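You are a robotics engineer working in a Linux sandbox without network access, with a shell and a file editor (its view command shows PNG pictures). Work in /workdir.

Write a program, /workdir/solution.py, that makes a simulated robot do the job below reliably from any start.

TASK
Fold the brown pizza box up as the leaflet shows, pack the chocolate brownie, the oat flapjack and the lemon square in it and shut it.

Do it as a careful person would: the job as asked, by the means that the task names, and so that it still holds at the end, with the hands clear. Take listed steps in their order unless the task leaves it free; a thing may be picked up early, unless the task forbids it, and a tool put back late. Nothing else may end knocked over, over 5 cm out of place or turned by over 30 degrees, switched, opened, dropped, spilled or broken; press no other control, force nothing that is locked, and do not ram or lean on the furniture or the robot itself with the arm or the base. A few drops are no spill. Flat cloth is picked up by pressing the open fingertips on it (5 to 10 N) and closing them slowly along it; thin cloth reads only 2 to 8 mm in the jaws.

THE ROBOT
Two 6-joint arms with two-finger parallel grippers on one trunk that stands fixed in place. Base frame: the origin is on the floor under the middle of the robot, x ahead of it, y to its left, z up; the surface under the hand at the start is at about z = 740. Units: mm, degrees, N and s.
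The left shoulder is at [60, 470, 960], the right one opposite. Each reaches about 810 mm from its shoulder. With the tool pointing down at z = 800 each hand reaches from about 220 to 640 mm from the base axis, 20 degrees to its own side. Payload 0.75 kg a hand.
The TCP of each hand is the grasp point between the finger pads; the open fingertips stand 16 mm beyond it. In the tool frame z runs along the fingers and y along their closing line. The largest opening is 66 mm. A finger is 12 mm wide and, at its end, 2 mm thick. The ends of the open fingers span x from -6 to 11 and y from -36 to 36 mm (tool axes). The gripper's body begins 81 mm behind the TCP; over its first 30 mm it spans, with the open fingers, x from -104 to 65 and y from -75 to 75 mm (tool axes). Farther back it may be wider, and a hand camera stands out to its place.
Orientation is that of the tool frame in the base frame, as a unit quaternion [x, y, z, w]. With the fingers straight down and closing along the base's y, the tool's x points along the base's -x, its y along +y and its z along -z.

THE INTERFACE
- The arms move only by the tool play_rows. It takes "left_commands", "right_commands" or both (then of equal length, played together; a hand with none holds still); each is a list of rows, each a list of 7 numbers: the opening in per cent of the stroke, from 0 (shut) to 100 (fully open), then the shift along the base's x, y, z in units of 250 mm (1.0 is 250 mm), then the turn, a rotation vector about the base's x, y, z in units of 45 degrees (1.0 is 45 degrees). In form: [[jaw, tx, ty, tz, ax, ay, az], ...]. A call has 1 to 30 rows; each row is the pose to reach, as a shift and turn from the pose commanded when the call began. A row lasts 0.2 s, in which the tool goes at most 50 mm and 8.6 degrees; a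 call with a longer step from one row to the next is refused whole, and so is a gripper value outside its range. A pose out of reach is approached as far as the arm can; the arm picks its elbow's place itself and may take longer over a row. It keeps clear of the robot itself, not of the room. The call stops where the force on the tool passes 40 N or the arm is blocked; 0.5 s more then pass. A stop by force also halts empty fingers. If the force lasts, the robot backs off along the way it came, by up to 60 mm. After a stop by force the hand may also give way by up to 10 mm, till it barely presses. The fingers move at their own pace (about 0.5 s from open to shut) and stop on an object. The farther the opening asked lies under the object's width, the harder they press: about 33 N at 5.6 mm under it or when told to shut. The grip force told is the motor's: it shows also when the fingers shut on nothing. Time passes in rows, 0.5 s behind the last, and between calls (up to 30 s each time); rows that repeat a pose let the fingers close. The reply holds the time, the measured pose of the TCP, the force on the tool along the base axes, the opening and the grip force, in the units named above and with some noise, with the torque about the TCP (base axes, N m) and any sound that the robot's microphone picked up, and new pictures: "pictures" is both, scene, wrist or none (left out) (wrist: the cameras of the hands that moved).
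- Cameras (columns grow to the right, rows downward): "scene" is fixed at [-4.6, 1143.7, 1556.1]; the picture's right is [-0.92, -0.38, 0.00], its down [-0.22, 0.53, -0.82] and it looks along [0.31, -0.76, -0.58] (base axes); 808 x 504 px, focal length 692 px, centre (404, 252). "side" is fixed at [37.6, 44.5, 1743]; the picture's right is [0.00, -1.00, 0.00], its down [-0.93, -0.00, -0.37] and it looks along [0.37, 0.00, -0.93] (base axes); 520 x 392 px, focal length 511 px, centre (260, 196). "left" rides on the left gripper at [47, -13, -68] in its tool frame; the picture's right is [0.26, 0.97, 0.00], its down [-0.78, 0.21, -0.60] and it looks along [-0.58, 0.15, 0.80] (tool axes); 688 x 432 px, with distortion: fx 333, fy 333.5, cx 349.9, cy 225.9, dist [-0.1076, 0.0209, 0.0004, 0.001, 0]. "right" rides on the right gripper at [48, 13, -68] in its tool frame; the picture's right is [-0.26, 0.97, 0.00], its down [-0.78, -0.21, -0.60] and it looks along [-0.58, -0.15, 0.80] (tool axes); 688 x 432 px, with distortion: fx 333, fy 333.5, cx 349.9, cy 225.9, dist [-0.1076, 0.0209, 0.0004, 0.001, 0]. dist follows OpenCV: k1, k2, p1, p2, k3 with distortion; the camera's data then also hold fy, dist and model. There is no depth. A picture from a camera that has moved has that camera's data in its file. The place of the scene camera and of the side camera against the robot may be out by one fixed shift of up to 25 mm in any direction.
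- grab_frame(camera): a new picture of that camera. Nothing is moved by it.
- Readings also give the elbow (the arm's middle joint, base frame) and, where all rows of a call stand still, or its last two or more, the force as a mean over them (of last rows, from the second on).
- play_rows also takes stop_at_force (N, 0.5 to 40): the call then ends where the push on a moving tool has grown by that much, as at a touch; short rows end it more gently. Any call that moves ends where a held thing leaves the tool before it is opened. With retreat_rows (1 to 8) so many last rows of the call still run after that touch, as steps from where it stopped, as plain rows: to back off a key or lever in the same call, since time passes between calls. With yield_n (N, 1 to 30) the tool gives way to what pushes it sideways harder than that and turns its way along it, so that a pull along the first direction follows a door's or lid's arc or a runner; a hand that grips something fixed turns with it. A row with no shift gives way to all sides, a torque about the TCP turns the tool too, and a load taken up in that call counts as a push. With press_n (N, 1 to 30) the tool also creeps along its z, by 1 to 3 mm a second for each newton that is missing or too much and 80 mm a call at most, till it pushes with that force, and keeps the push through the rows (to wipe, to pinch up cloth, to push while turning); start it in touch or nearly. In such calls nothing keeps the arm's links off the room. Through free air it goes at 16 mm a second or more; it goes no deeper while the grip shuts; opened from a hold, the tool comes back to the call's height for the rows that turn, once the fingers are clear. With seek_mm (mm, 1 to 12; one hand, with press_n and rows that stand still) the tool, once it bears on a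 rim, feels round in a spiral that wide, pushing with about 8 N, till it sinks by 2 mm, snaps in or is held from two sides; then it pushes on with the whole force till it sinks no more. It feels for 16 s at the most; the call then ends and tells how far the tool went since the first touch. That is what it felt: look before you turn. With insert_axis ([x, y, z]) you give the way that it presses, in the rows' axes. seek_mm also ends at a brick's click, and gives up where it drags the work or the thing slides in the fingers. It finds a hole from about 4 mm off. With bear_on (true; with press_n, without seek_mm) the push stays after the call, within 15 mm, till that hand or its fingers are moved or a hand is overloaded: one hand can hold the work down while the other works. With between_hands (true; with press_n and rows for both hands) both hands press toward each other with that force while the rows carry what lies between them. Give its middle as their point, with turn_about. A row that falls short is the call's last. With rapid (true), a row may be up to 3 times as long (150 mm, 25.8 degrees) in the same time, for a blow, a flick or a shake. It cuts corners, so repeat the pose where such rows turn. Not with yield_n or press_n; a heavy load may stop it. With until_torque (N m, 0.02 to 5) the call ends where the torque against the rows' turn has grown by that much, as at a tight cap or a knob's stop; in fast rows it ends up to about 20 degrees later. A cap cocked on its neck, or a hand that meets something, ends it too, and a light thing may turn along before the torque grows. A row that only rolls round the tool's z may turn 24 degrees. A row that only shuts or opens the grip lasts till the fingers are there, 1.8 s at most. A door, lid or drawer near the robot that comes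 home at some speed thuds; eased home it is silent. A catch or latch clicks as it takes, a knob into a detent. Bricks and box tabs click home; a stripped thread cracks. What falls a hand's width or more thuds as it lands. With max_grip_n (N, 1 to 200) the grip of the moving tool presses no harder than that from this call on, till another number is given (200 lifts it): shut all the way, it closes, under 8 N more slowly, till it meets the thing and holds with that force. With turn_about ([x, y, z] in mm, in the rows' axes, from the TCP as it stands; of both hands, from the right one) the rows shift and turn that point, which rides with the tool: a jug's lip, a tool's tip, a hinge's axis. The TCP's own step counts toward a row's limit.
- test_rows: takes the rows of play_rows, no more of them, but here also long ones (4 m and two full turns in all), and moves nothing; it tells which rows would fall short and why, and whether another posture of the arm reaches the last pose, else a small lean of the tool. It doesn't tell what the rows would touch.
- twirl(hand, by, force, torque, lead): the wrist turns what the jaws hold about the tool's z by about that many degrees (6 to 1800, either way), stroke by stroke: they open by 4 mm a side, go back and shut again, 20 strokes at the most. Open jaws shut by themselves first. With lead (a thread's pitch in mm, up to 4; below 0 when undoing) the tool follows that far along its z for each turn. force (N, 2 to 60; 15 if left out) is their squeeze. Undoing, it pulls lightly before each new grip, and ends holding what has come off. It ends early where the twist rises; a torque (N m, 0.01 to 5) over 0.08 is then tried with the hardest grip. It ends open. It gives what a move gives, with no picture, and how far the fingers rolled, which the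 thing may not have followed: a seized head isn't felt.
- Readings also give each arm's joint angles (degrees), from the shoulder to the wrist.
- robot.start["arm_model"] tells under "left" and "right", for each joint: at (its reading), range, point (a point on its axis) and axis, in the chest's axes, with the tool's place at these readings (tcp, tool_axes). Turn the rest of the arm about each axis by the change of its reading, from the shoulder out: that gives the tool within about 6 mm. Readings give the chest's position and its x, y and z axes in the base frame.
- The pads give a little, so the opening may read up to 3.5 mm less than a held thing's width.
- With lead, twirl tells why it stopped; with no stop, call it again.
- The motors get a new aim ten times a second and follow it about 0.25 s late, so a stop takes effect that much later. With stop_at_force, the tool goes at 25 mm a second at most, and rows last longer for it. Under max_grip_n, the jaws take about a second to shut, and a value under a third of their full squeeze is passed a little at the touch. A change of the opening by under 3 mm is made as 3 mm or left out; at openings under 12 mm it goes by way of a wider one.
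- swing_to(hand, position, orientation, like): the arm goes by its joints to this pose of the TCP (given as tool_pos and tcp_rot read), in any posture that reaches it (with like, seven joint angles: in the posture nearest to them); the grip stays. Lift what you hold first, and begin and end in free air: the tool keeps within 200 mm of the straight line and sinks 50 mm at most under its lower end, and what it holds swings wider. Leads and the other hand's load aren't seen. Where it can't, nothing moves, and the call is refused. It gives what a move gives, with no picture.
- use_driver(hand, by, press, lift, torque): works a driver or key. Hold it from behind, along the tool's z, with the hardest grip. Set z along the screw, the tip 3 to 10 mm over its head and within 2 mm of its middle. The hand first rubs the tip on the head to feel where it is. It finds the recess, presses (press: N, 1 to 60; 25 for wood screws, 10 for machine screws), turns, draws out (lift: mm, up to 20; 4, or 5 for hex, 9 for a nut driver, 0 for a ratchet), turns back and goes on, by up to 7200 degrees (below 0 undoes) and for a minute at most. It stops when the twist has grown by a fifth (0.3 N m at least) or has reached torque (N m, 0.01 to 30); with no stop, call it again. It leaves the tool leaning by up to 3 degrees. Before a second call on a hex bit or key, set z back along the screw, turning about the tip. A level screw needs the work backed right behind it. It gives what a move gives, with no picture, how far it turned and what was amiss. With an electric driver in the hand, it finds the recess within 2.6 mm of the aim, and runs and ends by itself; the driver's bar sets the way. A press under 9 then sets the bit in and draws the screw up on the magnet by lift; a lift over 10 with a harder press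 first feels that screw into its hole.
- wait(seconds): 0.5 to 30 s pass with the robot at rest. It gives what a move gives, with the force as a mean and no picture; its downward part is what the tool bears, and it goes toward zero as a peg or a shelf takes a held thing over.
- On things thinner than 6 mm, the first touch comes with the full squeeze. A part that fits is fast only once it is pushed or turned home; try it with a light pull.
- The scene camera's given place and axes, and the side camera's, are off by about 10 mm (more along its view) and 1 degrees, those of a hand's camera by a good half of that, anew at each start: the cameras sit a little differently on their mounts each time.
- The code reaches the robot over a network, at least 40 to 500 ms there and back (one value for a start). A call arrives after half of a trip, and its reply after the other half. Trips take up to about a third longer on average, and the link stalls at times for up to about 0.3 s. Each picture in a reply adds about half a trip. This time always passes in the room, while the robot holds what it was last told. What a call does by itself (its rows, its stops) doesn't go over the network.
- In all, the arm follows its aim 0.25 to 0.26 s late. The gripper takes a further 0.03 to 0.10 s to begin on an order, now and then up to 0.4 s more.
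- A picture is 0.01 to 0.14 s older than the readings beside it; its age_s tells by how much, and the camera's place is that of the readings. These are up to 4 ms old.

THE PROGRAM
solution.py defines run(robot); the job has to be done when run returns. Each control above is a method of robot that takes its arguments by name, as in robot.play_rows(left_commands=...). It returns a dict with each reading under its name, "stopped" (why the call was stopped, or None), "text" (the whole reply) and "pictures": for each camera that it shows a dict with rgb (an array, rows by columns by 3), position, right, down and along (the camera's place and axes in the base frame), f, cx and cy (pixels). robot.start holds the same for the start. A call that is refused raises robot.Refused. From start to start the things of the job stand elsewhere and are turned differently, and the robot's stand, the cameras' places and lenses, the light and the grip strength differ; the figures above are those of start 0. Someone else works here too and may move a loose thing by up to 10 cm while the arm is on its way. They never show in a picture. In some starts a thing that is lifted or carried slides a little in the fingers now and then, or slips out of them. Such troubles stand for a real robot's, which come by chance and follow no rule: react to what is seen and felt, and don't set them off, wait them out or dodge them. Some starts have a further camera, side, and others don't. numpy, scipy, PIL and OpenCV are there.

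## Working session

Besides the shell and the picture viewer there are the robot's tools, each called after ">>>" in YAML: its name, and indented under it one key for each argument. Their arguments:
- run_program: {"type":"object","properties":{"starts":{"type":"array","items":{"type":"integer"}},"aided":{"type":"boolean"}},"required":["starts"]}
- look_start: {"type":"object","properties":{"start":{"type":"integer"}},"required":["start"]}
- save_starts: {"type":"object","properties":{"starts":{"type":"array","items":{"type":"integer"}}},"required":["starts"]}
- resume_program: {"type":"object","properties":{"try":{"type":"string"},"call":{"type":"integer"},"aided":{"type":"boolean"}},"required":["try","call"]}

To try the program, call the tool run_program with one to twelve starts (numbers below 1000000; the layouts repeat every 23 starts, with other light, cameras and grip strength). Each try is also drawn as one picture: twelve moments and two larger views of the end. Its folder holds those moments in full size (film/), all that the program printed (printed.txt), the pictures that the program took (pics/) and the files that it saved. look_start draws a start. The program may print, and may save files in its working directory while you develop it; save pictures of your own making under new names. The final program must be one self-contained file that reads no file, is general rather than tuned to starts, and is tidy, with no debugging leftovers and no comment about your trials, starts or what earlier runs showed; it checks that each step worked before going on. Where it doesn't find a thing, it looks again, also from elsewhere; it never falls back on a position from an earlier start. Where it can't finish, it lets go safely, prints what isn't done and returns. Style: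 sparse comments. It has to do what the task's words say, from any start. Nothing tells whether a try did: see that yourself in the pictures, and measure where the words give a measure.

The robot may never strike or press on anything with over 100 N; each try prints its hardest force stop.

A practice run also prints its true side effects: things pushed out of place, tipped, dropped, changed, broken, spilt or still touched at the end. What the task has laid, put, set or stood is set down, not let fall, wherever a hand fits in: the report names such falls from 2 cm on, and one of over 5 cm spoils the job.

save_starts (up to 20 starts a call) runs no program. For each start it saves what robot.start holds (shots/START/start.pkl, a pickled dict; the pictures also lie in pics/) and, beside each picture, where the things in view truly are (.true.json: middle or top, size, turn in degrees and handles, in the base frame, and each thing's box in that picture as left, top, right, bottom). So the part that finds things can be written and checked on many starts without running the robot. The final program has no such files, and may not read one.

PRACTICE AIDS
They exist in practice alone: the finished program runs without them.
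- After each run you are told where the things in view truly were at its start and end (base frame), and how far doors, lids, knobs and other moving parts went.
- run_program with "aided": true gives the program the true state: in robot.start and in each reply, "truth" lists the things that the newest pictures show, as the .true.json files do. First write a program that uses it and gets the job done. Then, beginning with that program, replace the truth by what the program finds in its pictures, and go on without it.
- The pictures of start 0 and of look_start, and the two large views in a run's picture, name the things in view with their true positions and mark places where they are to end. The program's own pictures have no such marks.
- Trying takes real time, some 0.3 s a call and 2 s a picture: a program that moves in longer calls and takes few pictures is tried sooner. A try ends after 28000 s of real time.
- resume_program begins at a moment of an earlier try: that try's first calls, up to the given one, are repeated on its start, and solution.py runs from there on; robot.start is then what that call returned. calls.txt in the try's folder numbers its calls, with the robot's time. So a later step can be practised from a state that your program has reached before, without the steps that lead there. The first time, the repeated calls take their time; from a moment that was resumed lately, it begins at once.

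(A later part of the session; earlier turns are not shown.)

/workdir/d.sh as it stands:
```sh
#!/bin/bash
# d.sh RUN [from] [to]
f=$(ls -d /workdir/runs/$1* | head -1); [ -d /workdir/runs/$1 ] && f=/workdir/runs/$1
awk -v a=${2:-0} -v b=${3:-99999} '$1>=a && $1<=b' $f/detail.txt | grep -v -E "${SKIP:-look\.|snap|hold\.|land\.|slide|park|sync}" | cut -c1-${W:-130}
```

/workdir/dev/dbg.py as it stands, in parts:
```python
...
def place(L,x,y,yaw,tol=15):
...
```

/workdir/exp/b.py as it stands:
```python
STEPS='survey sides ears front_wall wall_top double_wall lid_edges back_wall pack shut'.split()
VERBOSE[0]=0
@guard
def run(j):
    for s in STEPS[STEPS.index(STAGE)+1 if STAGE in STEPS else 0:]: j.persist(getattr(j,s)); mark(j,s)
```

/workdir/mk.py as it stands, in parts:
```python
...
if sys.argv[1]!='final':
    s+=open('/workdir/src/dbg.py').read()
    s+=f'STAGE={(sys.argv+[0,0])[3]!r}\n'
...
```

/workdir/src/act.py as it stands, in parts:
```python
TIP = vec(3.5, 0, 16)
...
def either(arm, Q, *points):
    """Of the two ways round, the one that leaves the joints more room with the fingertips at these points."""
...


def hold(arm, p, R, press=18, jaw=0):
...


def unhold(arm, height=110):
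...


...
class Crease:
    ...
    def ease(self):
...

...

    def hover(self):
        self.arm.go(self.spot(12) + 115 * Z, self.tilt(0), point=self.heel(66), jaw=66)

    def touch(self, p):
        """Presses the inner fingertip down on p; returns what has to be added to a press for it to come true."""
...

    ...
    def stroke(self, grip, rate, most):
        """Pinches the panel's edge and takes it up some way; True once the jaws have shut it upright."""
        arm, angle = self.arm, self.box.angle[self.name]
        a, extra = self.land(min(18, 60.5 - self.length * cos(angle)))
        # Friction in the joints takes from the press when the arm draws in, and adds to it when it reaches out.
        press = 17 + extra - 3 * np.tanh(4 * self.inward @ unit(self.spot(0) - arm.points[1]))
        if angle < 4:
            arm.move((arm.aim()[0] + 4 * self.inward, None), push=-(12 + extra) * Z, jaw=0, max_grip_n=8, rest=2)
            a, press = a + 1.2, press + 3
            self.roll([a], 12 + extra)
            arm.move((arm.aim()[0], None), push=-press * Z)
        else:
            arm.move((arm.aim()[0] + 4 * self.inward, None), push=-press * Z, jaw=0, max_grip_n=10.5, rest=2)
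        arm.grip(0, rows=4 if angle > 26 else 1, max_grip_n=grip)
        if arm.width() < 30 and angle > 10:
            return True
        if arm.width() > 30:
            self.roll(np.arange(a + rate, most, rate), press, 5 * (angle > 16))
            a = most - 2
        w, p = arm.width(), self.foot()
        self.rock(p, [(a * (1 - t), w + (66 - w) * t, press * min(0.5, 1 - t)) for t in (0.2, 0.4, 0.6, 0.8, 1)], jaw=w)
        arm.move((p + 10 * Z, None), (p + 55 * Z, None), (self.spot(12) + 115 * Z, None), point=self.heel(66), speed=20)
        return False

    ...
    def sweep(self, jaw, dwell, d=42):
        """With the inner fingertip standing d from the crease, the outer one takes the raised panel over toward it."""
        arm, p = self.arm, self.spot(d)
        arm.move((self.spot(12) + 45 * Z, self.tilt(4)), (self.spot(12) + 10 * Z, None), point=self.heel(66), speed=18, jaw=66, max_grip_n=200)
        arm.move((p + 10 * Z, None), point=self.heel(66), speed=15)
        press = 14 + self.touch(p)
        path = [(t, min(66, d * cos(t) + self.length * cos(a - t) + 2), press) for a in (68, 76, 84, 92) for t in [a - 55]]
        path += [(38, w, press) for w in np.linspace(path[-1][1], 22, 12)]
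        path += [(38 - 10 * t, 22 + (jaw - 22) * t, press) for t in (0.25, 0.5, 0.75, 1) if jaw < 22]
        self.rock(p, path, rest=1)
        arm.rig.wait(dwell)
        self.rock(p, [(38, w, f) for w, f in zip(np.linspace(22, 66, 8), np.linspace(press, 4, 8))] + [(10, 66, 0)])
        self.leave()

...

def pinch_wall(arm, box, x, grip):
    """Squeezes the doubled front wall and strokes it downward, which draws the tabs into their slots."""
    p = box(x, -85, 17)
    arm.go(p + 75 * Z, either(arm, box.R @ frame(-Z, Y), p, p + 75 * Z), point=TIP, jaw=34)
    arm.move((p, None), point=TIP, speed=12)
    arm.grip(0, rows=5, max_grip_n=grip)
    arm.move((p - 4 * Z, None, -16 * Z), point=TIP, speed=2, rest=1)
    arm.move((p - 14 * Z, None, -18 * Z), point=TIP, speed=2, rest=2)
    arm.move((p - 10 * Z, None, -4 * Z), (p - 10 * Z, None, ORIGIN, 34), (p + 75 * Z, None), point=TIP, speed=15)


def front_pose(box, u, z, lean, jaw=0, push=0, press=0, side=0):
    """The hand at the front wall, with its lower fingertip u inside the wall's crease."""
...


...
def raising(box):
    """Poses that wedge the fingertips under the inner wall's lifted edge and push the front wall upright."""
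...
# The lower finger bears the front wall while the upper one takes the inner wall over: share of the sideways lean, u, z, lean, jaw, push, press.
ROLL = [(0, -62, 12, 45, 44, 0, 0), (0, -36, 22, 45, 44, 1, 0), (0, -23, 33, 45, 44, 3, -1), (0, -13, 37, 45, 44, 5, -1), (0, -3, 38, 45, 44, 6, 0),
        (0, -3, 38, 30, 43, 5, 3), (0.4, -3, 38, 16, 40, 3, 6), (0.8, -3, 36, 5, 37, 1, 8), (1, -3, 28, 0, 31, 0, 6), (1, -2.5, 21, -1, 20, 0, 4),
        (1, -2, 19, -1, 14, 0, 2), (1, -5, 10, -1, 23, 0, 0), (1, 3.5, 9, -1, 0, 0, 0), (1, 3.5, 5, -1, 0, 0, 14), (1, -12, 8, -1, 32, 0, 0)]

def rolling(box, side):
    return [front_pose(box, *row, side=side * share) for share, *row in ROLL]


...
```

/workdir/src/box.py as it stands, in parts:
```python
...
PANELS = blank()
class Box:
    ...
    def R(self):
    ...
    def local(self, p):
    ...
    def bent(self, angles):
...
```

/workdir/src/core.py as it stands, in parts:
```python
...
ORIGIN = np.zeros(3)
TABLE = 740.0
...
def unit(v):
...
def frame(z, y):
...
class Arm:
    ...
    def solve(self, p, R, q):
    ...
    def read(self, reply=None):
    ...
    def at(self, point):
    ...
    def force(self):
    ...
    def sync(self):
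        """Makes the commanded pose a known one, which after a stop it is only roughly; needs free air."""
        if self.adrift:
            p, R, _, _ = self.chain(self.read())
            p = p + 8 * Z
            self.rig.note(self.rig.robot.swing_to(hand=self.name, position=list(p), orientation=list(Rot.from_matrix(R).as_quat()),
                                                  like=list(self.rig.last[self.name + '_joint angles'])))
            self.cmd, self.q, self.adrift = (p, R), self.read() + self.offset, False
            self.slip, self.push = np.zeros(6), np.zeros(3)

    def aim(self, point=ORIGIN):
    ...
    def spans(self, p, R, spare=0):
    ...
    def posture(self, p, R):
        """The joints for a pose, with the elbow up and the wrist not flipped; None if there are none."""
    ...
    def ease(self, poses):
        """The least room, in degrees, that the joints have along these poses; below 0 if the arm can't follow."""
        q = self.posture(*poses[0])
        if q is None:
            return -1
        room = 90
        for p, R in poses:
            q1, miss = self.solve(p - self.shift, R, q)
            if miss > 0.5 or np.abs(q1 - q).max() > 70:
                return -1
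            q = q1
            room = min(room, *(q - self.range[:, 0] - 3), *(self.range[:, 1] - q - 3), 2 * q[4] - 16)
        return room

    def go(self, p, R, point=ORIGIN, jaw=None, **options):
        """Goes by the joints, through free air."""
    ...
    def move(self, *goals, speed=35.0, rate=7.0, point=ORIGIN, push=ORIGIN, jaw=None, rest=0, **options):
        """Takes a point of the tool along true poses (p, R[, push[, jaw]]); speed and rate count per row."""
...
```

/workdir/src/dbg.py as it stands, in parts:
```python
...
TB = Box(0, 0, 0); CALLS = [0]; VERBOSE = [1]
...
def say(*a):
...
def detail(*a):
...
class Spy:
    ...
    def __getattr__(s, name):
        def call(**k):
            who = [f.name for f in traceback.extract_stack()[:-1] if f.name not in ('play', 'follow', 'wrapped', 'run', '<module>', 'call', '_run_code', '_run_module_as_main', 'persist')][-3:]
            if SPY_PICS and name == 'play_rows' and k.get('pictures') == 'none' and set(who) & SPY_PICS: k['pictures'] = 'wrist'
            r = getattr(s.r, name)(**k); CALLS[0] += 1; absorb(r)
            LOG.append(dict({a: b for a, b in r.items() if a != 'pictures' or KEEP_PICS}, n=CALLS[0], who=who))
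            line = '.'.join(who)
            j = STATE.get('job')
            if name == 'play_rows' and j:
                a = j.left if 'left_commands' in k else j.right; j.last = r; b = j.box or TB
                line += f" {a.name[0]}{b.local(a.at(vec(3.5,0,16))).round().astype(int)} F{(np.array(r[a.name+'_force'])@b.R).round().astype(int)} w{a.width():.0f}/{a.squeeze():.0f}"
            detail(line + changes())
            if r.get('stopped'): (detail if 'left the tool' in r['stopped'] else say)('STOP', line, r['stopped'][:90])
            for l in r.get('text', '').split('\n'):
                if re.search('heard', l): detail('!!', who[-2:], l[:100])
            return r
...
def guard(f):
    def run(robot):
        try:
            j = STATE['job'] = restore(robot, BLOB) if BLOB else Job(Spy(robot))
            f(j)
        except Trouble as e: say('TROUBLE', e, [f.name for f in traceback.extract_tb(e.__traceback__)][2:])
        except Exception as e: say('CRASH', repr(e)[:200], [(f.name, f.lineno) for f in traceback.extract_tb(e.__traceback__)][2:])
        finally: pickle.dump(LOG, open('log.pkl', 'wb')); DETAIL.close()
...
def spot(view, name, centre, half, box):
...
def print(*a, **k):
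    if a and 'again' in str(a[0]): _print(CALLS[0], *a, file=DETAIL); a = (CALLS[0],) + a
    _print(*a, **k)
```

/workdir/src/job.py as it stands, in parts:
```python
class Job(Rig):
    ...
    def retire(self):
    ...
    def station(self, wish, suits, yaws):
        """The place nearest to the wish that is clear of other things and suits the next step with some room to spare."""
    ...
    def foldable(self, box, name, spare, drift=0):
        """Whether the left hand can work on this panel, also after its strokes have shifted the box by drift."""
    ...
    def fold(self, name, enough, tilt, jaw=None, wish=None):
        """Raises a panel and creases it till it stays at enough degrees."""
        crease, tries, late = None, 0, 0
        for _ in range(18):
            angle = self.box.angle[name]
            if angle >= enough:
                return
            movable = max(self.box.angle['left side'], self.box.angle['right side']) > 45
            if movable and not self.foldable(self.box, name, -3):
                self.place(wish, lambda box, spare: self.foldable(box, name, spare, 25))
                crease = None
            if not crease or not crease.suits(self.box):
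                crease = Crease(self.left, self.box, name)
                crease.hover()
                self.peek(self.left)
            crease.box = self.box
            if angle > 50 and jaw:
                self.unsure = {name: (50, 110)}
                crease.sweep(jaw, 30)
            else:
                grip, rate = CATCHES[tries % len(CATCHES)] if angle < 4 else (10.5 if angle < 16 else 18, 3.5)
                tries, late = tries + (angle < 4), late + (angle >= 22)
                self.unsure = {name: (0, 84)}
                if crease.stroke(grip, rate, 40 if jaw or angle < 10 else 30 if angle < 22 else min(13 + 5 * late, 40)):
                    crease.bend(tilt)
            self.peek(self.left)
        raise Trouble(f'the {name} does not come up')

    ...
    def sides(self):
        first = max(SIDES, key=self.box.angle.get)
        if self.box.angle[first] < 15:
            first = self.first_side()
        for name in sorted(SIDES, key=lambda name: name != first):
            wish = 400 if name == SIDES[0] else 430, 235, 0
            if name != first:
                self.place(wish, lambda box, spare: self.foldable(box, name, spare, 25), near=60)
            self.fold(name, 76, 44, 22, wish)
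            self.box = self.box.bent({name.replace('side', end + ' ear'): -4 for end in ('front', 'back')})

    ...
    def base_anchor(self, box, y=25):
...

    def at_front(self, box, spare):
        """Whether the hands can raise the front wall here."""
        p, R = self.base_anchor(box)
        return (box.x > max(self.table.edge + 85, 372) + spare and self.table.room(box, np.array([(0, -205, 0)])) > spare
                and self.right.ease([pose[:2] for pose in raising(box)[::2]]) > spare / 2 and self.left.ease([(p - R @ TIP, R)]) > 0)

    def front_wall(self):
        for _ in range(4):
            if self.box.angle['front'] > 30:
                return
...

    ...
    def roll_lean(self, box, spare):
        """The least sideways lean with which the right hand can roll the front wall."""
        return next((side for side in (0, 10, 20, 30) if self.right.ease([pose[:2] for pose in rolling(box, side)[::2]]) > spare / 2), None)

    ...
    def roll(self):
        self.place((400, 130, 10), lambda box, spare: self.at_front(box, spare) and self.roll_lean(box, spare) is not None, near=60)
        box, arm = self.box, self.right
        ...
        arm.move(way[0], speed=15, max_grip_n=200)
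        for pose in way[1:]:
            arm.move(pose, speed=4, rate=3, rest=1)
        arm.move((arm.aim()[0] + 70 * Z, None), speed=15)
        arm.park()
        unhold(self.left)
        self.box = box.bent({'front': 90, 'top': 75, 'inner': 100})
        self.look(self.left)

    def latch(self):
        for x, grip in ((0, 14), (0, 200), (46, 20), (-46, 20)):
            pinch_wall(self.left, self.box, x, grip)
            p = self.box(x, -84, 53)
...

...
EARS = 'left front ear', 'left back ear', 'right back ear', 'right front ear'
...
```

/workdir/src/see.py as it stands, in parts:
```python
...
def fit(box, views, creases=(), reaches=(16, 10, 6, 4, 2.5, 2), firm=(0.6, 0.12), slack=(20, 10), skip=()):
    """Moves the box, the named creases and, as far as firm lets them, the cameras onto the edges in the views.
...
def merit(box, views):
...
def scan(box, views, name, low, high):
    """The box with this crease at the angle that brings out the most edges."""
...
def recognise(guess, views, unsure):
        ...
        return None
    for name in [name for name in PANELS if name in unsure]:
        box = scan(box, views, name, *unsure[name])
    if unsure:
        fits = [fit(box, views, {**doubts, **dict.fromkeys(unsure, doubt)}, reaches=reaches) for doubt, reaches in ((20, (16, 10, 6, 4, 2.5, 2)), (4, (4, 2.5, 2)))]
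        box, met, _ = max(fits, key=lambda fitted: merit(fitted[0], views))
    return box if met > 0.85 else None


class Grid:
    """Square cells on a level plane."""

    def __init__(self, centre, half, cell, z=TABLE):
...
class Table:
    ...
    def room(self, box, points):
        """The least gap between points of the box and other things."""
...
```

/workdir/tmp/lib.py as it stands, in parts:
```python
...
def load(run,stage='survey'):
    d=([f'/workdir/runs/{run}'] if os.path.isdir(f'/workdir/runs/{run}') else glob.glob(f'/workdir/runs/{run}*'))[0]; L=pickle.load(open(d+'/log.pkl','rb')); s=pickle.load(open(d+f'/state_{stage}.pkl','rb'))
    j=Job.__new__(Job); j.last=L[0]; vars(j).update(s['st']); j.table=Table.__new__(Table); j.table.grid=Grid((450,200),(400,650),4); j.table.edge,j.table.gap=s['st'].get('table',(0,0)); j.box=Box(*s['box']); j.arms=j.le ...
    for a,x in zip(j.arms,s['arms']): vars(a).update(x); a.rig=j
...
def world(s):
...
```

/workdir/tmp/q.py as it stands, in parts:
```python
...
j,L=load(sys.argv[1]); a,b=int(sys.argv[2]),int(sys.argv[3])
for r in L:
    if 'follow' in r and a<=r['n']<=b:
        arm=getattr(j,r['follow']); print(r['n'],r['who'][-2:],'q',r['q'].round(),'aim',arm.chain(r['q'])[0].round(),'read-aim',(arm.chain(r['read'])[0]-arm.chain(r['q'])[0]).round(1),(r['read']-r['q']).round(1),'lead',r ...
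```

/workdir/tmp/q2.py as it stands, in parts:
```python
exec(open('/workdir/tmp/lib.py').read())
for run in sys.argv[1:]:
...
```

```bash
cd /workdir; python3 - <<'EOF'
s=open('/workdir/src/core.py').read()
s=s.replace('''        if self.adrift:
            p, R, _, _''','''        if self.adrift or np.linalg.norm(self.pose()[0] - self.aim()[0]) > 12:
            p, R, _, _''')
open('/workdir/src/core.py','w').write(s)
s=open('/workdir/src/act.py').read()
s=s.replace('''        # Friction in the joints takes from the press when the arm draws in, and adds to it when it reaches out.
        press = 17 + extra - 3 * np.tanh(4 * self.inward @ unit(self.spot(0) - arm.points[1]))
''','''        press = extra + (self.firm() if angle < 12 else 14)
''')
s=s.replace('''    def hover(self):''','''    def firm(self):
        """Friction in the joints takes from a press when the arm draws in, and adds to it when it reaches out."""
        return 17 - 3 * np.tanh(4 * self.inward @ unit(self.spot(0) - self.arm.points[1]))

    def hover(self):''')
s=s.replace("press = 14 + self.touch(p)","press = self.firm() + self.touch(p)")
open('/workdir/src/act.py','w').write(s)
s=open('/workdir/src/dbg.py').read()
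s=s.replace("say('TROUBLE', e, [f.name for f in traceback.extract_tb(e.__traceback__)][2:])","say('TROUBLE', str(e)[:70], [f.name for f in traceback.extract_tb(e.__traceback__)][2:]); j.retire()")
s=s.replace("(detail if 'left the tool' in r['stopped'] else say)('STOP', line, r['stopped'][:90])","detail('STOP', line, r['stopped'][:90])")
s=s.replace("a = (CALLS[0],) + a\n","a = (CALLS[0], re.sub('stopped in row.*limit at| .the readings.*|; trying again', '', a[0]) + ';'); k = dict(end=' ')\n")
s=s.replace("LOG.append(dict({a: b for a, b in r.items() if a != 'pictures' or KEEP_PICS}, n=CALLS[0], who=who))","LOG.append(dict({a: b for a, b in r.items() if a not in ('pictures', 'text', 'truth')}, n=CALLS[0], who=who, pictures={c: dict(p, rgb=cv2.imencode('.png', p['rgb'])[1]) for c, p in (r.get('pictures') or {}).items()}))")
open('/workdir/src/dbg.py','w').write(s)
s=open('/workdir/tmp/lib.py').read()
s=s.replace("    j=Job.__new__(Job); j.last=L[0];","""    for r in L:
        for p in (r.get('pictures') or {}).values():
            if p['rgb'].ndim<3: p['rgb']=cv2.imdecode(p['rgb'],1)
    j=Job.__new__(Job); j.last=L[0];""")
open('/workdir/tmp/lib.py','w').write(s)
EOF
ls -la runs/094_start4/log.pkl; du -sh runs/094_start4
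cat > exp/d.py <<'EOF'
VERBOSE[0]=0
HEAD=ROLL[:4]
V={
'B':[(0,-3,38,45,44,3,0),(0,-3,38,30,43,2,3),(0.4,-3,38,16,40,1,6),(0.8,-3,36,5,37,0,8)],
'C':[(0,-3,38,45,54,3,0),(0,-3,38,28,52,2,1),(0.4,-3,38,16,45,1,5),(0.8,-3,36,5,38,0,8)],
'E':[(0,-6,38,45,54,3,0),(0,-6,38,28,52,1,1),(0.4,-6,38,16,45,-1,5),(0.8,-5,36,5,38,-1,8)],
'F':[(0,-3,38,45,60,3,0),(0,-3,38,24,58,2,1),(0.4,-3,38,13,50,0,4),(0.8,-3,36,3,42,-1,7)],
}
@guard
def run(j):
    j.place((400, 130, 10), lambda box, spare: j.at_front(box, spare) and j.roll_lean(box, spare) is not None, near=60)
    box,arm=j.box,j.right; side=j.roll_lean(box,0)
    hold(j.left,*j.base_anchor(box),20)
    for name,rows in V.items():
        way=[front_pose(box,*row,side=side*share) for share,*row in HEAD+rows]
        arm.go(*front_pose(box,-110,70,45,44)[:2],jaw=44); arm.move(way[0],speed=15,max_grip_n=200); out=[]
        for k,pose in enumerate(way[1:]):
            arm.move(pose,speed=4,rate=3,rest=1); A=TB.angle
            if k>=2: out.append(f"z{box.local(arm.at(TIP))[2]:.0f} F{arm.force()[2]:.0f} {A['front']:.0f}/{A['top']:.0f}/{A['inner']:.0f} e{A['left front ear']:.0f},{A['right front ear']:.0f}")
            if arm.force()[2]>15: break
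        print(name,' | '.join(out))
        arm.move((arm.aim()[0]+80*Z,None,ORIGIN,60),speed=10); arm.move((arm.aim()[0]-80*box.R@Y,None))
    unhold(j.left)
EOF
python3 mk.py d 094_start12 wall_top
```

```text
-rw-r--r-- 1 agent agent 136317516 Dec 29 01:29 runs/094_start4/log.pkl
199M	runs/094_start4
/workdir/runs/094_start12/state_wall_top.pkl call 304
```

>>> resume_program:
  try: "094_start12"
  call: 304
  aided: true

```text
start 12: the program ran to its end; ended at 950 s after 59 calls; force stops 0; side effects: none; picture: runs/095_start12/film.png
truly, at the start (base frame, mm): brown pizza box middle [505.0, 173.0, 741.0], turned -2.0 degrees; chocolate brownie middle [377.0, -156.0, 758.0], turned -148.0 degrees; brown pizza box inside top [505.0, 174.0, 743.0], turned -2.0 degrees; oat flapjack middle [412.0, -228.0, 757.0], turned -158.0 degrees; lemon square middle [448.0, -299.0, 757.0], turned -151.0 degrees; white serving board middle [412.0, -228.0, 744.0], turned -154.0 degrees; brown pizza box left front ear middle [393.0, 62.0, 741.0], turned to -0.0 degrees (shut 90.0, open 0.0); brown pizza box left side middle [397.0, 177.0, 741.0], turned to 0.0 degrees (shut 90.0, open 0.0); brown pizza box front wall middle [501.0, 59.0, 741.0], turned to -0.0 degrees (shut 90.0, open 0.0); brown pizza box wall top middle [499.0, 32.0, 741.0], turned to -0.0 degrees (shut 90.0, open 0.0); brown pizza box inner wall middle [498.0, 5.0, 741.0], turned to 0.0 degrees (shut 90.0, open 0.0); brown pizza box left back ear middle [401.0, 289.0, 741.0], turned to 0.0 degrees (shut 90.0, open 0.0); brown pizza box back wall middle [509.0, 286.0, 741.0], turned to -0.0 degrees (shut 90.0, open 0.0); brown pizza box right front ear middle [608.0, 54.0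, 741.0], turned to -0.0 degrees (shut 90.0, open 0.0); brown pizza box right side middle [613.0, 168.0, 741.0], turned to 0.0 degrees (shut 90.0, open 0.0); brown pizza box left lid wing middle [415.0, 401.0, 741.0], turned to 0.0 degrees (shut 90.0, open 0.0)
truly, at the end (base frame, mm): brown pizza box middle [406.0, 135.0, 742.0], turned 10.0 degrees; chocolate brownie middle [377.0, -156.0, 758.0], turned -148.0 degrees; brown pizza box inside top [405.0, 136.0, 743.0], turned 10.0 degrees; oat flapjack middle [412.0, -228.0, 757.0], turned -158.0 degrees; lemon square middle [448.0, -299.0, 757.0], turned -151.0 degrees; brown pizza box inner wall middle [424.0, 38.0, 803.0], turned to 24.5 degrees (shut 90.0, open 0.0); brown pizza box wall top middle [427.0, 20.0, 783.0], turned to 58.5 degrees (shut 90.0, open 0.0); brown pizza box front wall middle [424.0, 33.0, 761.0], turned to 52.6 degrees (shut 90.0, open 0.0); brown pizza box right back ear middle [453.0, 231.0, 771.0], turned to 89.7 degrees (shut 90.0, open 0.0); brown pizza box left back ear middle [331.0, 208.0, 768.0], turned to 90.6 degrees (shut 90.0, open 0.0); brown pizza box right front ear middle [482.0, 60.0, 772.0], turned to 86.9 degrees (shut 90.0, open 0.0); brown pizza box left front ear middle [365.0, 39.0, 768.0], turned to 88.4 degrees (shut 90.0, open 0.0); brown pizza box left side middle [321.0, 119.0, 766.0], turned to 83.9 degrees (shut 90.0, open 0.0); brown pizza box right side middle [494.0, 151.0, 765.0], turned to 75.8 degrees (shut 90.0, open 0.0); brown pizza box back wall middle [385.0, 246.0, 741.0], turned to -0.0 degrees (shut 90.0, open 0.0); brown pizza box lid middle [366.0, 352.0, 741.0], turned to 0.0 degrees (shut 90.0, open 0.0)
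truly, parts that move: brown pizza box left front ear turns from 90 (shut) to 0 (open) degrees: -0 at the start, -11.7 to 153.9 on the way, 88.4 at the end; brown pizza box left side turns from 90 (shut) to 0 (open) degrees: 0 at the start, 0 to 140.1 on the way, 83.9 at the end; brown pizza box front wall turns from 90 (shut) to 0 (open) degrees: -0 at the start, -3.5 to 91.2 on the way, 52.6 at the end; brown pizza box wall top turns from 90 (shut) to 0 (open) degrees: -0 at the start, -0.5 to 99 on the way, 58.5 at the end; brown pizza box inner wall turns from 90 (shut) to 0 (open) degrees: 0 at the start, 0 to 53.6 on the way, 24.5 at the end; brown pizza box left back ear turns from 90 (shut) to 0 (open) degrees: 0 at the start, -11.7 to 155.9 on the way, 90.6 at the end; brown pizza box back wall turns from 90 (shut) to 0 (open) degrees: -0 at the start, -1.4 to 0.8 on the way, -0 at the end; brown pizza box right front ear turns from 90 (shut) to 0 (open) degrees: -0 at the start, -3.4 to 147.9 on the way, 86.9 at the end
B z54 F3 83/55/17 e90,98 | z51 F4 89/52/17 e92,105 | z46 F6 91/60/22 e99,114 | z45 F11 91/61/34 e98,116 | z42 F14 91/64/45 e96,114
C z53 F4 83/54/20 e88,98 | z54 F4 87/51/20 e90,102 | z49 F3 91/56/23 e97,111 | z43 F8 91/61/36 e98,113 | z39 F14 91/69/44 e95,106
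E z53 F3 84/54/20 e89,100 | z54 F2 85/52/20 e89,100 | z50 F2 90/55/24 e95,109 | z41 F5 87/70/33 e93,111 | z38 F14 87/64/54 e90,105
F z53 F3 83/53/23 e88,99 | z56 F3 88/50/22 e92,104 | z48 F2 91/55/27 e96,110 | z43 F6 91/60/38 e97,112 | z26 F4 87/89/43 e89,89
```

```bash
cd /workdir; python3 - <<'EOF'
s=open('/workdir/src/act.py').read()
old=s[s.index('ROLL = ['):s.index('def rolling')]
new='''ROLL = [(0, -62, 12, 45, 44, 0, 0), (0, -36, 22, 45, 44, 1, 0), (0, -23, 33, 45, 44, 3, -1), (0, -13, 37, 45, 44, 5, -1), (0, -5, 38, 45, 60, 3, 0),
        (0, -5, 38, 24, 58, 1, 1), (0.4, -5, 38, 13, 50, -1, 4), (0.8, -4, 36, 3, 42, -1, 7), (1, -3, 26, 0, 32, 0, 6), (1, -2.5, 19, -1, 20, 0, 4),
        (1, -2, 17, -1, 14, 0, 2), (1, -5, 10, -1, 27, 0, 2), (1, -2, 10, -1, 14, 0, 0), (1, -5, 8, -1, 24, 0, 2), (1, 3.5, 8, -1, 0, 0, 0),
        (1, 3.5, 5, -1, 0, 0, 14), (1, -12, 8, -1, 32, 0, 0)]


'''
s=s.replace(old,new)
s=s.replace('''def pinch_wall(arm, box, x, grip):
    """Squeezes the doubled front wall and strokes it downward, which draws the tabs into their slots."""
    p = box(x, -85, 17)
    arm.go(p + 75 * Z, either(arm, box.R @ frame(-Z, Y), p, p + 75 * Z), point=TIP, jaw=34)
''','''def pinch_way(arm, box, x):
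    p = box(x, -85, 17)
    R = either(arm, box.R @ frame(-Z, Y), p, p + 75 * Z)
    return arm.ease([(p + h * Z - R @ TIP, R) for h in (-14, 75)]), p, R


def pinch_wall(arm, box, x, grip):
    """Squeezes the doubled front wall and strokes it downward, which draws the tabs into their slots."""
    _, p, R = pinch_way(arm, box, x)
    arm.go(p + 75 * Z, R, point=TIP, jaw=34)
''')
open('/workdir/src/act.py','w').write(s)

s=open('/workdir/src/job.py').read()
s=s.replace('''        crease, tries, late = None, 0, 0
''','''        crease, tries, late, sweeps = None, 0, 0, 0
''')
s=s.replace('''                crease.sweep(jaw, 30)
''','''                crease.sweep(max(jaw - 2 * sweeps, 14), 30)
                sweeps += 1
''')
s=s.replace('''            if angle >= enough:
                return
''','''            if angle >= enough - 1.5 * max(sweeps - 2, 0):
                return
''')
s=s.replace("self.fold(name, 76, 44, 22, wish)","self.fold(name, 82, 44, 20, wish)")
s=s.replace('''        p, R = self.base_anchor(box)
        return (box.x > max(self.table.edge + 85, 372) + spare and self.table.room(box, np.array([(0, -205, 0)])) > spare
                and self.right.ease([pose[:2] for pose in raising(box)[::2]]) > spare / 2 and self.left.ease([(p - R @ TIP, R)]) > 0)
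''','''        way = raising(box)
        return self.anchorable(box, spare, 205) and self.right.ease(way[:-1:2] + way[-1:]) > 2 + spare / 2
''')
s=s.replace('''    def at_front(self, box, spare):''','''    def anchorable(self, box, spare, front):
        """Whether the left hand can hold the base down here, with the table clear that far in front."""
        p, R = self.base_anchor(box)
        return (box.x > max(self.table.edge + 85, 372) + spare and self.table.room(box, np.array([(0, -front, 0)])) > spare
                and self.left.ease([(p - R @ TIP, R)]) > 0)

    def at_front(self, box, spare):''')
s=s.replace("if self.box.angle['front'] > 30:","if self.box.angle['front'] > 43:")
s=s.replace("self.right.ease([pose[:2] for pose in rolling(box, side)[::2]]) > spare / 2), None)","self.right.ease(rolling(box, side)[::2]) > spare / 2), None)")
s=s.replace("lambda box, spare: self.at_front(box, spare) and self.roll_lean(box, spare) is not None, near=60)","lambda box, spare: self.anchorable(box, spare, 160) and self.roll_lean(box, spare) is not None, near=60)")
s=s.replace('''        for pose in way[1:]:
            arm.move(pose, speed=4, rate=3, rest=1)
        arm.move((arm.aim()[0] + 70 * Z, None), speed=15)
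''','''        for pose in way[1:]:
            arm.move(pose, speed=4, rate=3, rest=1)
            if arm.force()[2] > 20 and arm.at(TIP)[2] > TABLE + 32:
                break
        arm.move((arm.pose()[0] + 70 * Z, None), speed=15)
''')
s=s.replace('''    def latch(self):
''','''    def latch(self):
        self.place((400, 150, 0), lambda box, spare: min(pinch_way(self.left, box, x)[0] for x in (46, -46)) > spare / 2, near=150)
''')
open('/workdir/src/job.py','w').write(s)

s=open('/workdir/src/core.py').read()
s=s.replace("q = self.posture(*poses[0])","q = self.posture(*poses[0][:2])").replace('''        for p, R in poses:
            q1, miss = self.solve(p - self.shift, R, q)
            if miss > 0.5 or np.abs''','''        for p, R, *_ in poses:
            q1, miss = self.solve(p - self.shift, R, q)
            if miss > 0.5 or not self.spans(p, R) or np.abs''')
open('/workdir/src/core.py','w').write(s)

s=open('/workdir/src/see.py').read()
old=s[s.index("    for name in [name for name in PANELS if name in unsure]:"):s.index("    return box if met > 0.85")]
new='''    if unsure:
        fits = []
        for shape in (box, box.bent({name: low for name, (low, _) in unsure.items()}))[:len(unsure)]:
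            for name in [name for name in PANELS if name in unsure]:
                shape = scan(shape, views, name, *unsure[name])
            fits += [fit(shape, views, {**doubts, **dict.fromkeys(unsure, doubt)}, reaches=reaches)
                     for doubt, reaches in ((20, (16, 10, 6, 4, 2.5, 2)), (4, (4, 2.5, 2)))]
        box, met, _ = max(fits, key=lambda fitted: merit(fitted[0], views))
'''
s=s.replace(old,new)
open('/workdir/src/see.py','w').write(s)
EOF
cat > tmp/st.py <<'EOF'
exec(open('/workdir/tmp/lib.py').read())
from multiprocessing import Pool
S0=dict.fromkeys(PANELS,0.); S1={**S0,'left side':85}; S2={**S1,'right side':85}; S3={**S2,**dict.fromkeys(EARS,90)}; S4={**S3,'inner':20}; S5={**S4,'front':50}
S6={**S5,'front':42,'top':50}; S7={**S6,'front':90,'top':90,'inner':90}; S8={**S7,'left wing':92}; S9={**S8,'right wing':92}; S10={**S9,'flap':45}
def one(s):
    j=world(s); out=[]; got=[]
    class Stop(Exception): pass
    def place(wish,suits,near=30):
        try: g=j.station(wish,suits,(0,-10,10,-20,20)); got.append(f'{g.x:.0f},{g.y:.0f},{g.yaw:.0f}')
        except Trouble: got.append('NONE')
        raise Stop
    j.place=place
    def step(tag,shape,f):
        j.box=Box(450,200,0,shape)
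        try: f()
        except Stop: pass
        out.append(tag+' '+got[-1])
    fo=lambda n,w:(lambda: place(w,lambda box,spare: j.foldable(box,n,spare,25)))
    step('RS',S1,fo('right side',(430,235,0))); step('ears',S2,j.ears); step('IW',S3,fo('inner',(400,225,0))); step('FW',{**S4,'front':9},j.front_wall); step('top',S5,j.wall_top)
    step('roll',S6,j.roll); step('latch',S7,j.latch); step('LW',S7,fo('left wing',(400,150,0))); step('RW',S8,fo('right wing',(400,150,0))); step('FL',S9,fo('flap',(400,150,0))); step('lid',S10,j.back_wall)
    return f'{s:2d} '+' '.join(out)
if __name__=='__main__':
    for l in Pool(2).imap(one,[int(a) for a in sys.argv[1:]] or range(23)): print(l,flush=True)
EOF
time python3 tmp/st.py 1 4 6 7 13 18 22 5; python3 mk.py b 094_start12 wall_top; sed -i "s/^    for s in STEPS\[STEPS.index(STAGE)+1 if STAGE in STEPS else 0:\]/    for s in STEPS[STEPS.index(STAGE)+1 if STAGE in STEPS else 0:UNTIL]/" exp/b.py; sed -i "s/^VERBOSE\[0\]=0/VERBOSE[0]=0; UNTIL=None/" exp/b.py; sed 's/UNTIL=None/UNTIL=6/' exp/b.py > exp/e.py; python3 mk.py e 094_start12 wall_top
```

```text
 1 RS 430,230,0 ears 420,240,-10 IW 400,230,0 FW 410,230,-10 top 400,200,0 roll NONE latch 400,150,0 LW 420,150,-10 RW 420,150,0 FL 400,150,0 lid 420,130,0
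 4 RS 430,230,0 ears 410,220,0 IW 400,220,0 FW 410,200,0 top 400,200,0 roll 410,130,10 latch 400,150,0 LW 420,150,-10 RW 420,150,0 FL 400,150,0 lid 420,110,0
 6 RS 430,240,0 ears 390,240,0 IW 400,240,0 FW 390,230,0 top 400,200,0 roll NONE latch 400,150,0 LW 400,150,-10 RW 410,150,0 FL 400,150,0 lid 400,140,0
 7 RS 410,260,0 ears 380,250,0 IW 390,250,0 FW 390,240,-10 top 400,200,0 roll NONE latch 400,160,0 LW 400,160,0 RW 410,170,0 FL 400,160,0 lid 360,140,0
13 RS 430,230,0 ears 410,220,0 IW 400,220,0 FW 410,200,0 top 400,200,0 roll 410,130,10 latch 400,150,0 LW 410,150,-10 RW 420,150,0 FL 400,150,0 lid 410,110,0
18 RS 430,230,0 ears 420,220,0 IW 400,220,0 FW 420,200,0 top 400,200,0 roll 420,130,10 latch 400,150,0 LW 420,150,-10 RW 430,150,0 FL 400,150,0 lid 420,110,0
22 RS 430,230,0 ears 400,230,0 IW 400,230,0 FW 400,220,0 top 400,200,0 roll 500,70,10 latch 400,150,0 LW 400,150,0 RW 410,150,0 FL 400,150,0 lid 400,120,0
 5 RS 430,230,0 ears 400,220,0 IW 400,220,0 FW 400,200,0 top 400,200,0 roll 400,130,10 latch 400,150,0 LW 410,150,-10 RW 410,150,0 FL 400,150,0 lid 410,110,0
/workdir/runs/094_start12/state_wall_top.pkl call 304
/workdir/runs/094_start12/state_wall_top.pkl call 304
real	0m58.981s
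user	1m44.649s
sys	0m0.139s
```

>>> resume_program:
  try: "094_start12"
  call: 304
  aided: true

```text
start 12: the program ran to its end; ended at 1453 s after 293 calls; force stops 1, the hardest at 40 N; side effects: none; picture: runs/096_start12/film.png
truly, at the start (base frame, mm): brown pizza box middle [505.0, 173.0, 741.0], turned -2.0 degrees; chocolate brownie middle [377.0, -156.0, 758.0], turned -148.0 degrees; brown pizza box inside top [505.0, 174.0, 743.0], turned -2.0 degrees; oat flapjack middle [412.0, -228.0, 757.0], turned -158.0 degrees; lemon square middle [448.0, -299.0, 757.0], turned -151.0 degrees; white serving board middle [412.0, -228.0, 744.0], turned -154.0 degrees; brown pizza box left front ear middle [393.0, 62.0, 741.0], turned to -0.0 degrees (shut 90.0, open 0.0); brown pizza box left side middle [397.0, 177.0, 741.0], turned to 0.0 degrees (shut 90.0, open 0.0); brown pizza box front wall middle [501.0, 59.0, 741.0], turned to -0.0 degrees (shut 90.0, open 0.0); brown pizza box wall top middle [499.0, 32.0, 741.0], turned to -0.0 degrees (shut 90.0, open 0.0); brown pizza box inner wall middle [498.0, 5.0, 741.0], turned to 0.0 degrees (shut 90.0, open 0.0); brown pizza box left back ear middle [401.0, 289.0, 741.0], turned to 0.0 degrees (shut 90.0, open 0.0); brown pizza box back wall middle [509.0, 286.0, 741.0], turned to -0.0 degrees (shut 90.0, open 0.0); brown pizza box right front ear middle [608.0, 54.0, 741.0], turned to -0.0 degrees (shut 90.0, open 0.0); brown pizza box right side middle [613.0, 168.0, 741.0], turned to 0.0 degrees (shut 90.0, open 0.0); brown pizza box left lid wing middle [415.0, 401.0, 741.0], turned to 0.0 degrees (shut 90.0, open 0.0)
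truly, at the end (base frame, mm): brown pizza box middle [401.0, 170.0, 742.0], turned 12.0 degrees; chocolate brownie middle [377.0, -156.0, 758.0], turned -148.0 degrees; brown pizza box inside top [400.0, 172.0, 743.0], turned 12.0 degrees; oat flapjack middle [412.0, -228.0, 757.0], turned -158.0 degrees; lemon square middle [448.0, -299.0, 757.0], turned -151.0 degrees; brown pizza box lid middle [353.0, 386.0, 741.0], turned to 0.0 degrees (shut 90.0, open 0.0); brown pizza box left back ear middle [324.0, 241.0, 768.0], turned to 90.5 degrees (shut 90.0, open 0.0); brown pizza box right back ear middle [445.0, 268.0, 772.0], turned to 89.6 degrees (shut 90.0, open 0.0); brown pizza box left lid wing middle [257.0, 368.0, 742.0], turned to 0.0 degrees (shut 90.0, open 0.0); brown pizza box back wall middle [376.0, 281.0, 742.0], turned to -0.0 degrees (shut 90.0, open 0.0); brown pizza box lid flap middle [331.0, 487.0, 742.0], turned to 0.0 degrees (shut 90.0, open 0.0); brown pizza box right lid wing middle [448.0, 411.0, 742.0], turned to 0.2 degrees (shut 90.0, open 0.0); white serving board middle [412.0, -228.0, 744.0], turned -154.0 degrees; brown pizza box left side middle [316.0, 152.0, 766.0], turned to 83.4 degrees (shut 90.0, open 0.0); brown pizza box right side middle [489.0, 190.0, 765.0], turned to 75.0 degrees (shut 90.0, open 0.0); brown pizza box inner wall middle [424.0, 65.0, 805.0], turned to 61.6 degrees (shut 90.0, open 0.0)
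truly, parts that move: brown pizza box left front ear turns from 90 (shut) to 0 (open) degrees: -0 at the start, -0 to 90.5 on the way, 90.1 at the end; brown pizza box left side turns from 90 (shut) to 0 (open) degrees: 0 at the start, 0 to 89.6 on the way, 83.4 at the end; brown pizza box front wall turns from 90 (shut) to 0 (open) degrees: -0 at the start, -0 to 90.3 on the way, 52.2 at the end; brown pizza box wall top turns from 90 (shut) to 0 (open) degrees: -0 at the start, -10.3 to 71.8 on the way, 10.5 at the end; brown pizza box inner wall turns from 90 (shut) to 0 (open) degrees: 0 at the start, 0 to 115.7 on the way, 61.6 at the end; brown pizza box left back ear turns from 90 (shut) to 0 (open) degrees: 0 at the start, 0 to 90.6 on the way, 90.5 at the end; brown pizza box back wall turns from 90 (shut) to 0 (open) degrees: -0 at the start, -0 to 1.7 on the way, -0 at the end; brown pizza box right front ear turns from 90 (shut) to 0 (open) degrees: -0 at the start, -0 to 108.5 on the way, 86.8 at the end
403 the right hand was stopped:  40 N; 545 the front wall does not lock; 589 TROUBLE the right hand cannot reach [426.  68. 804.] ['persist', 'double_wall', 'roll', 'move']
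```

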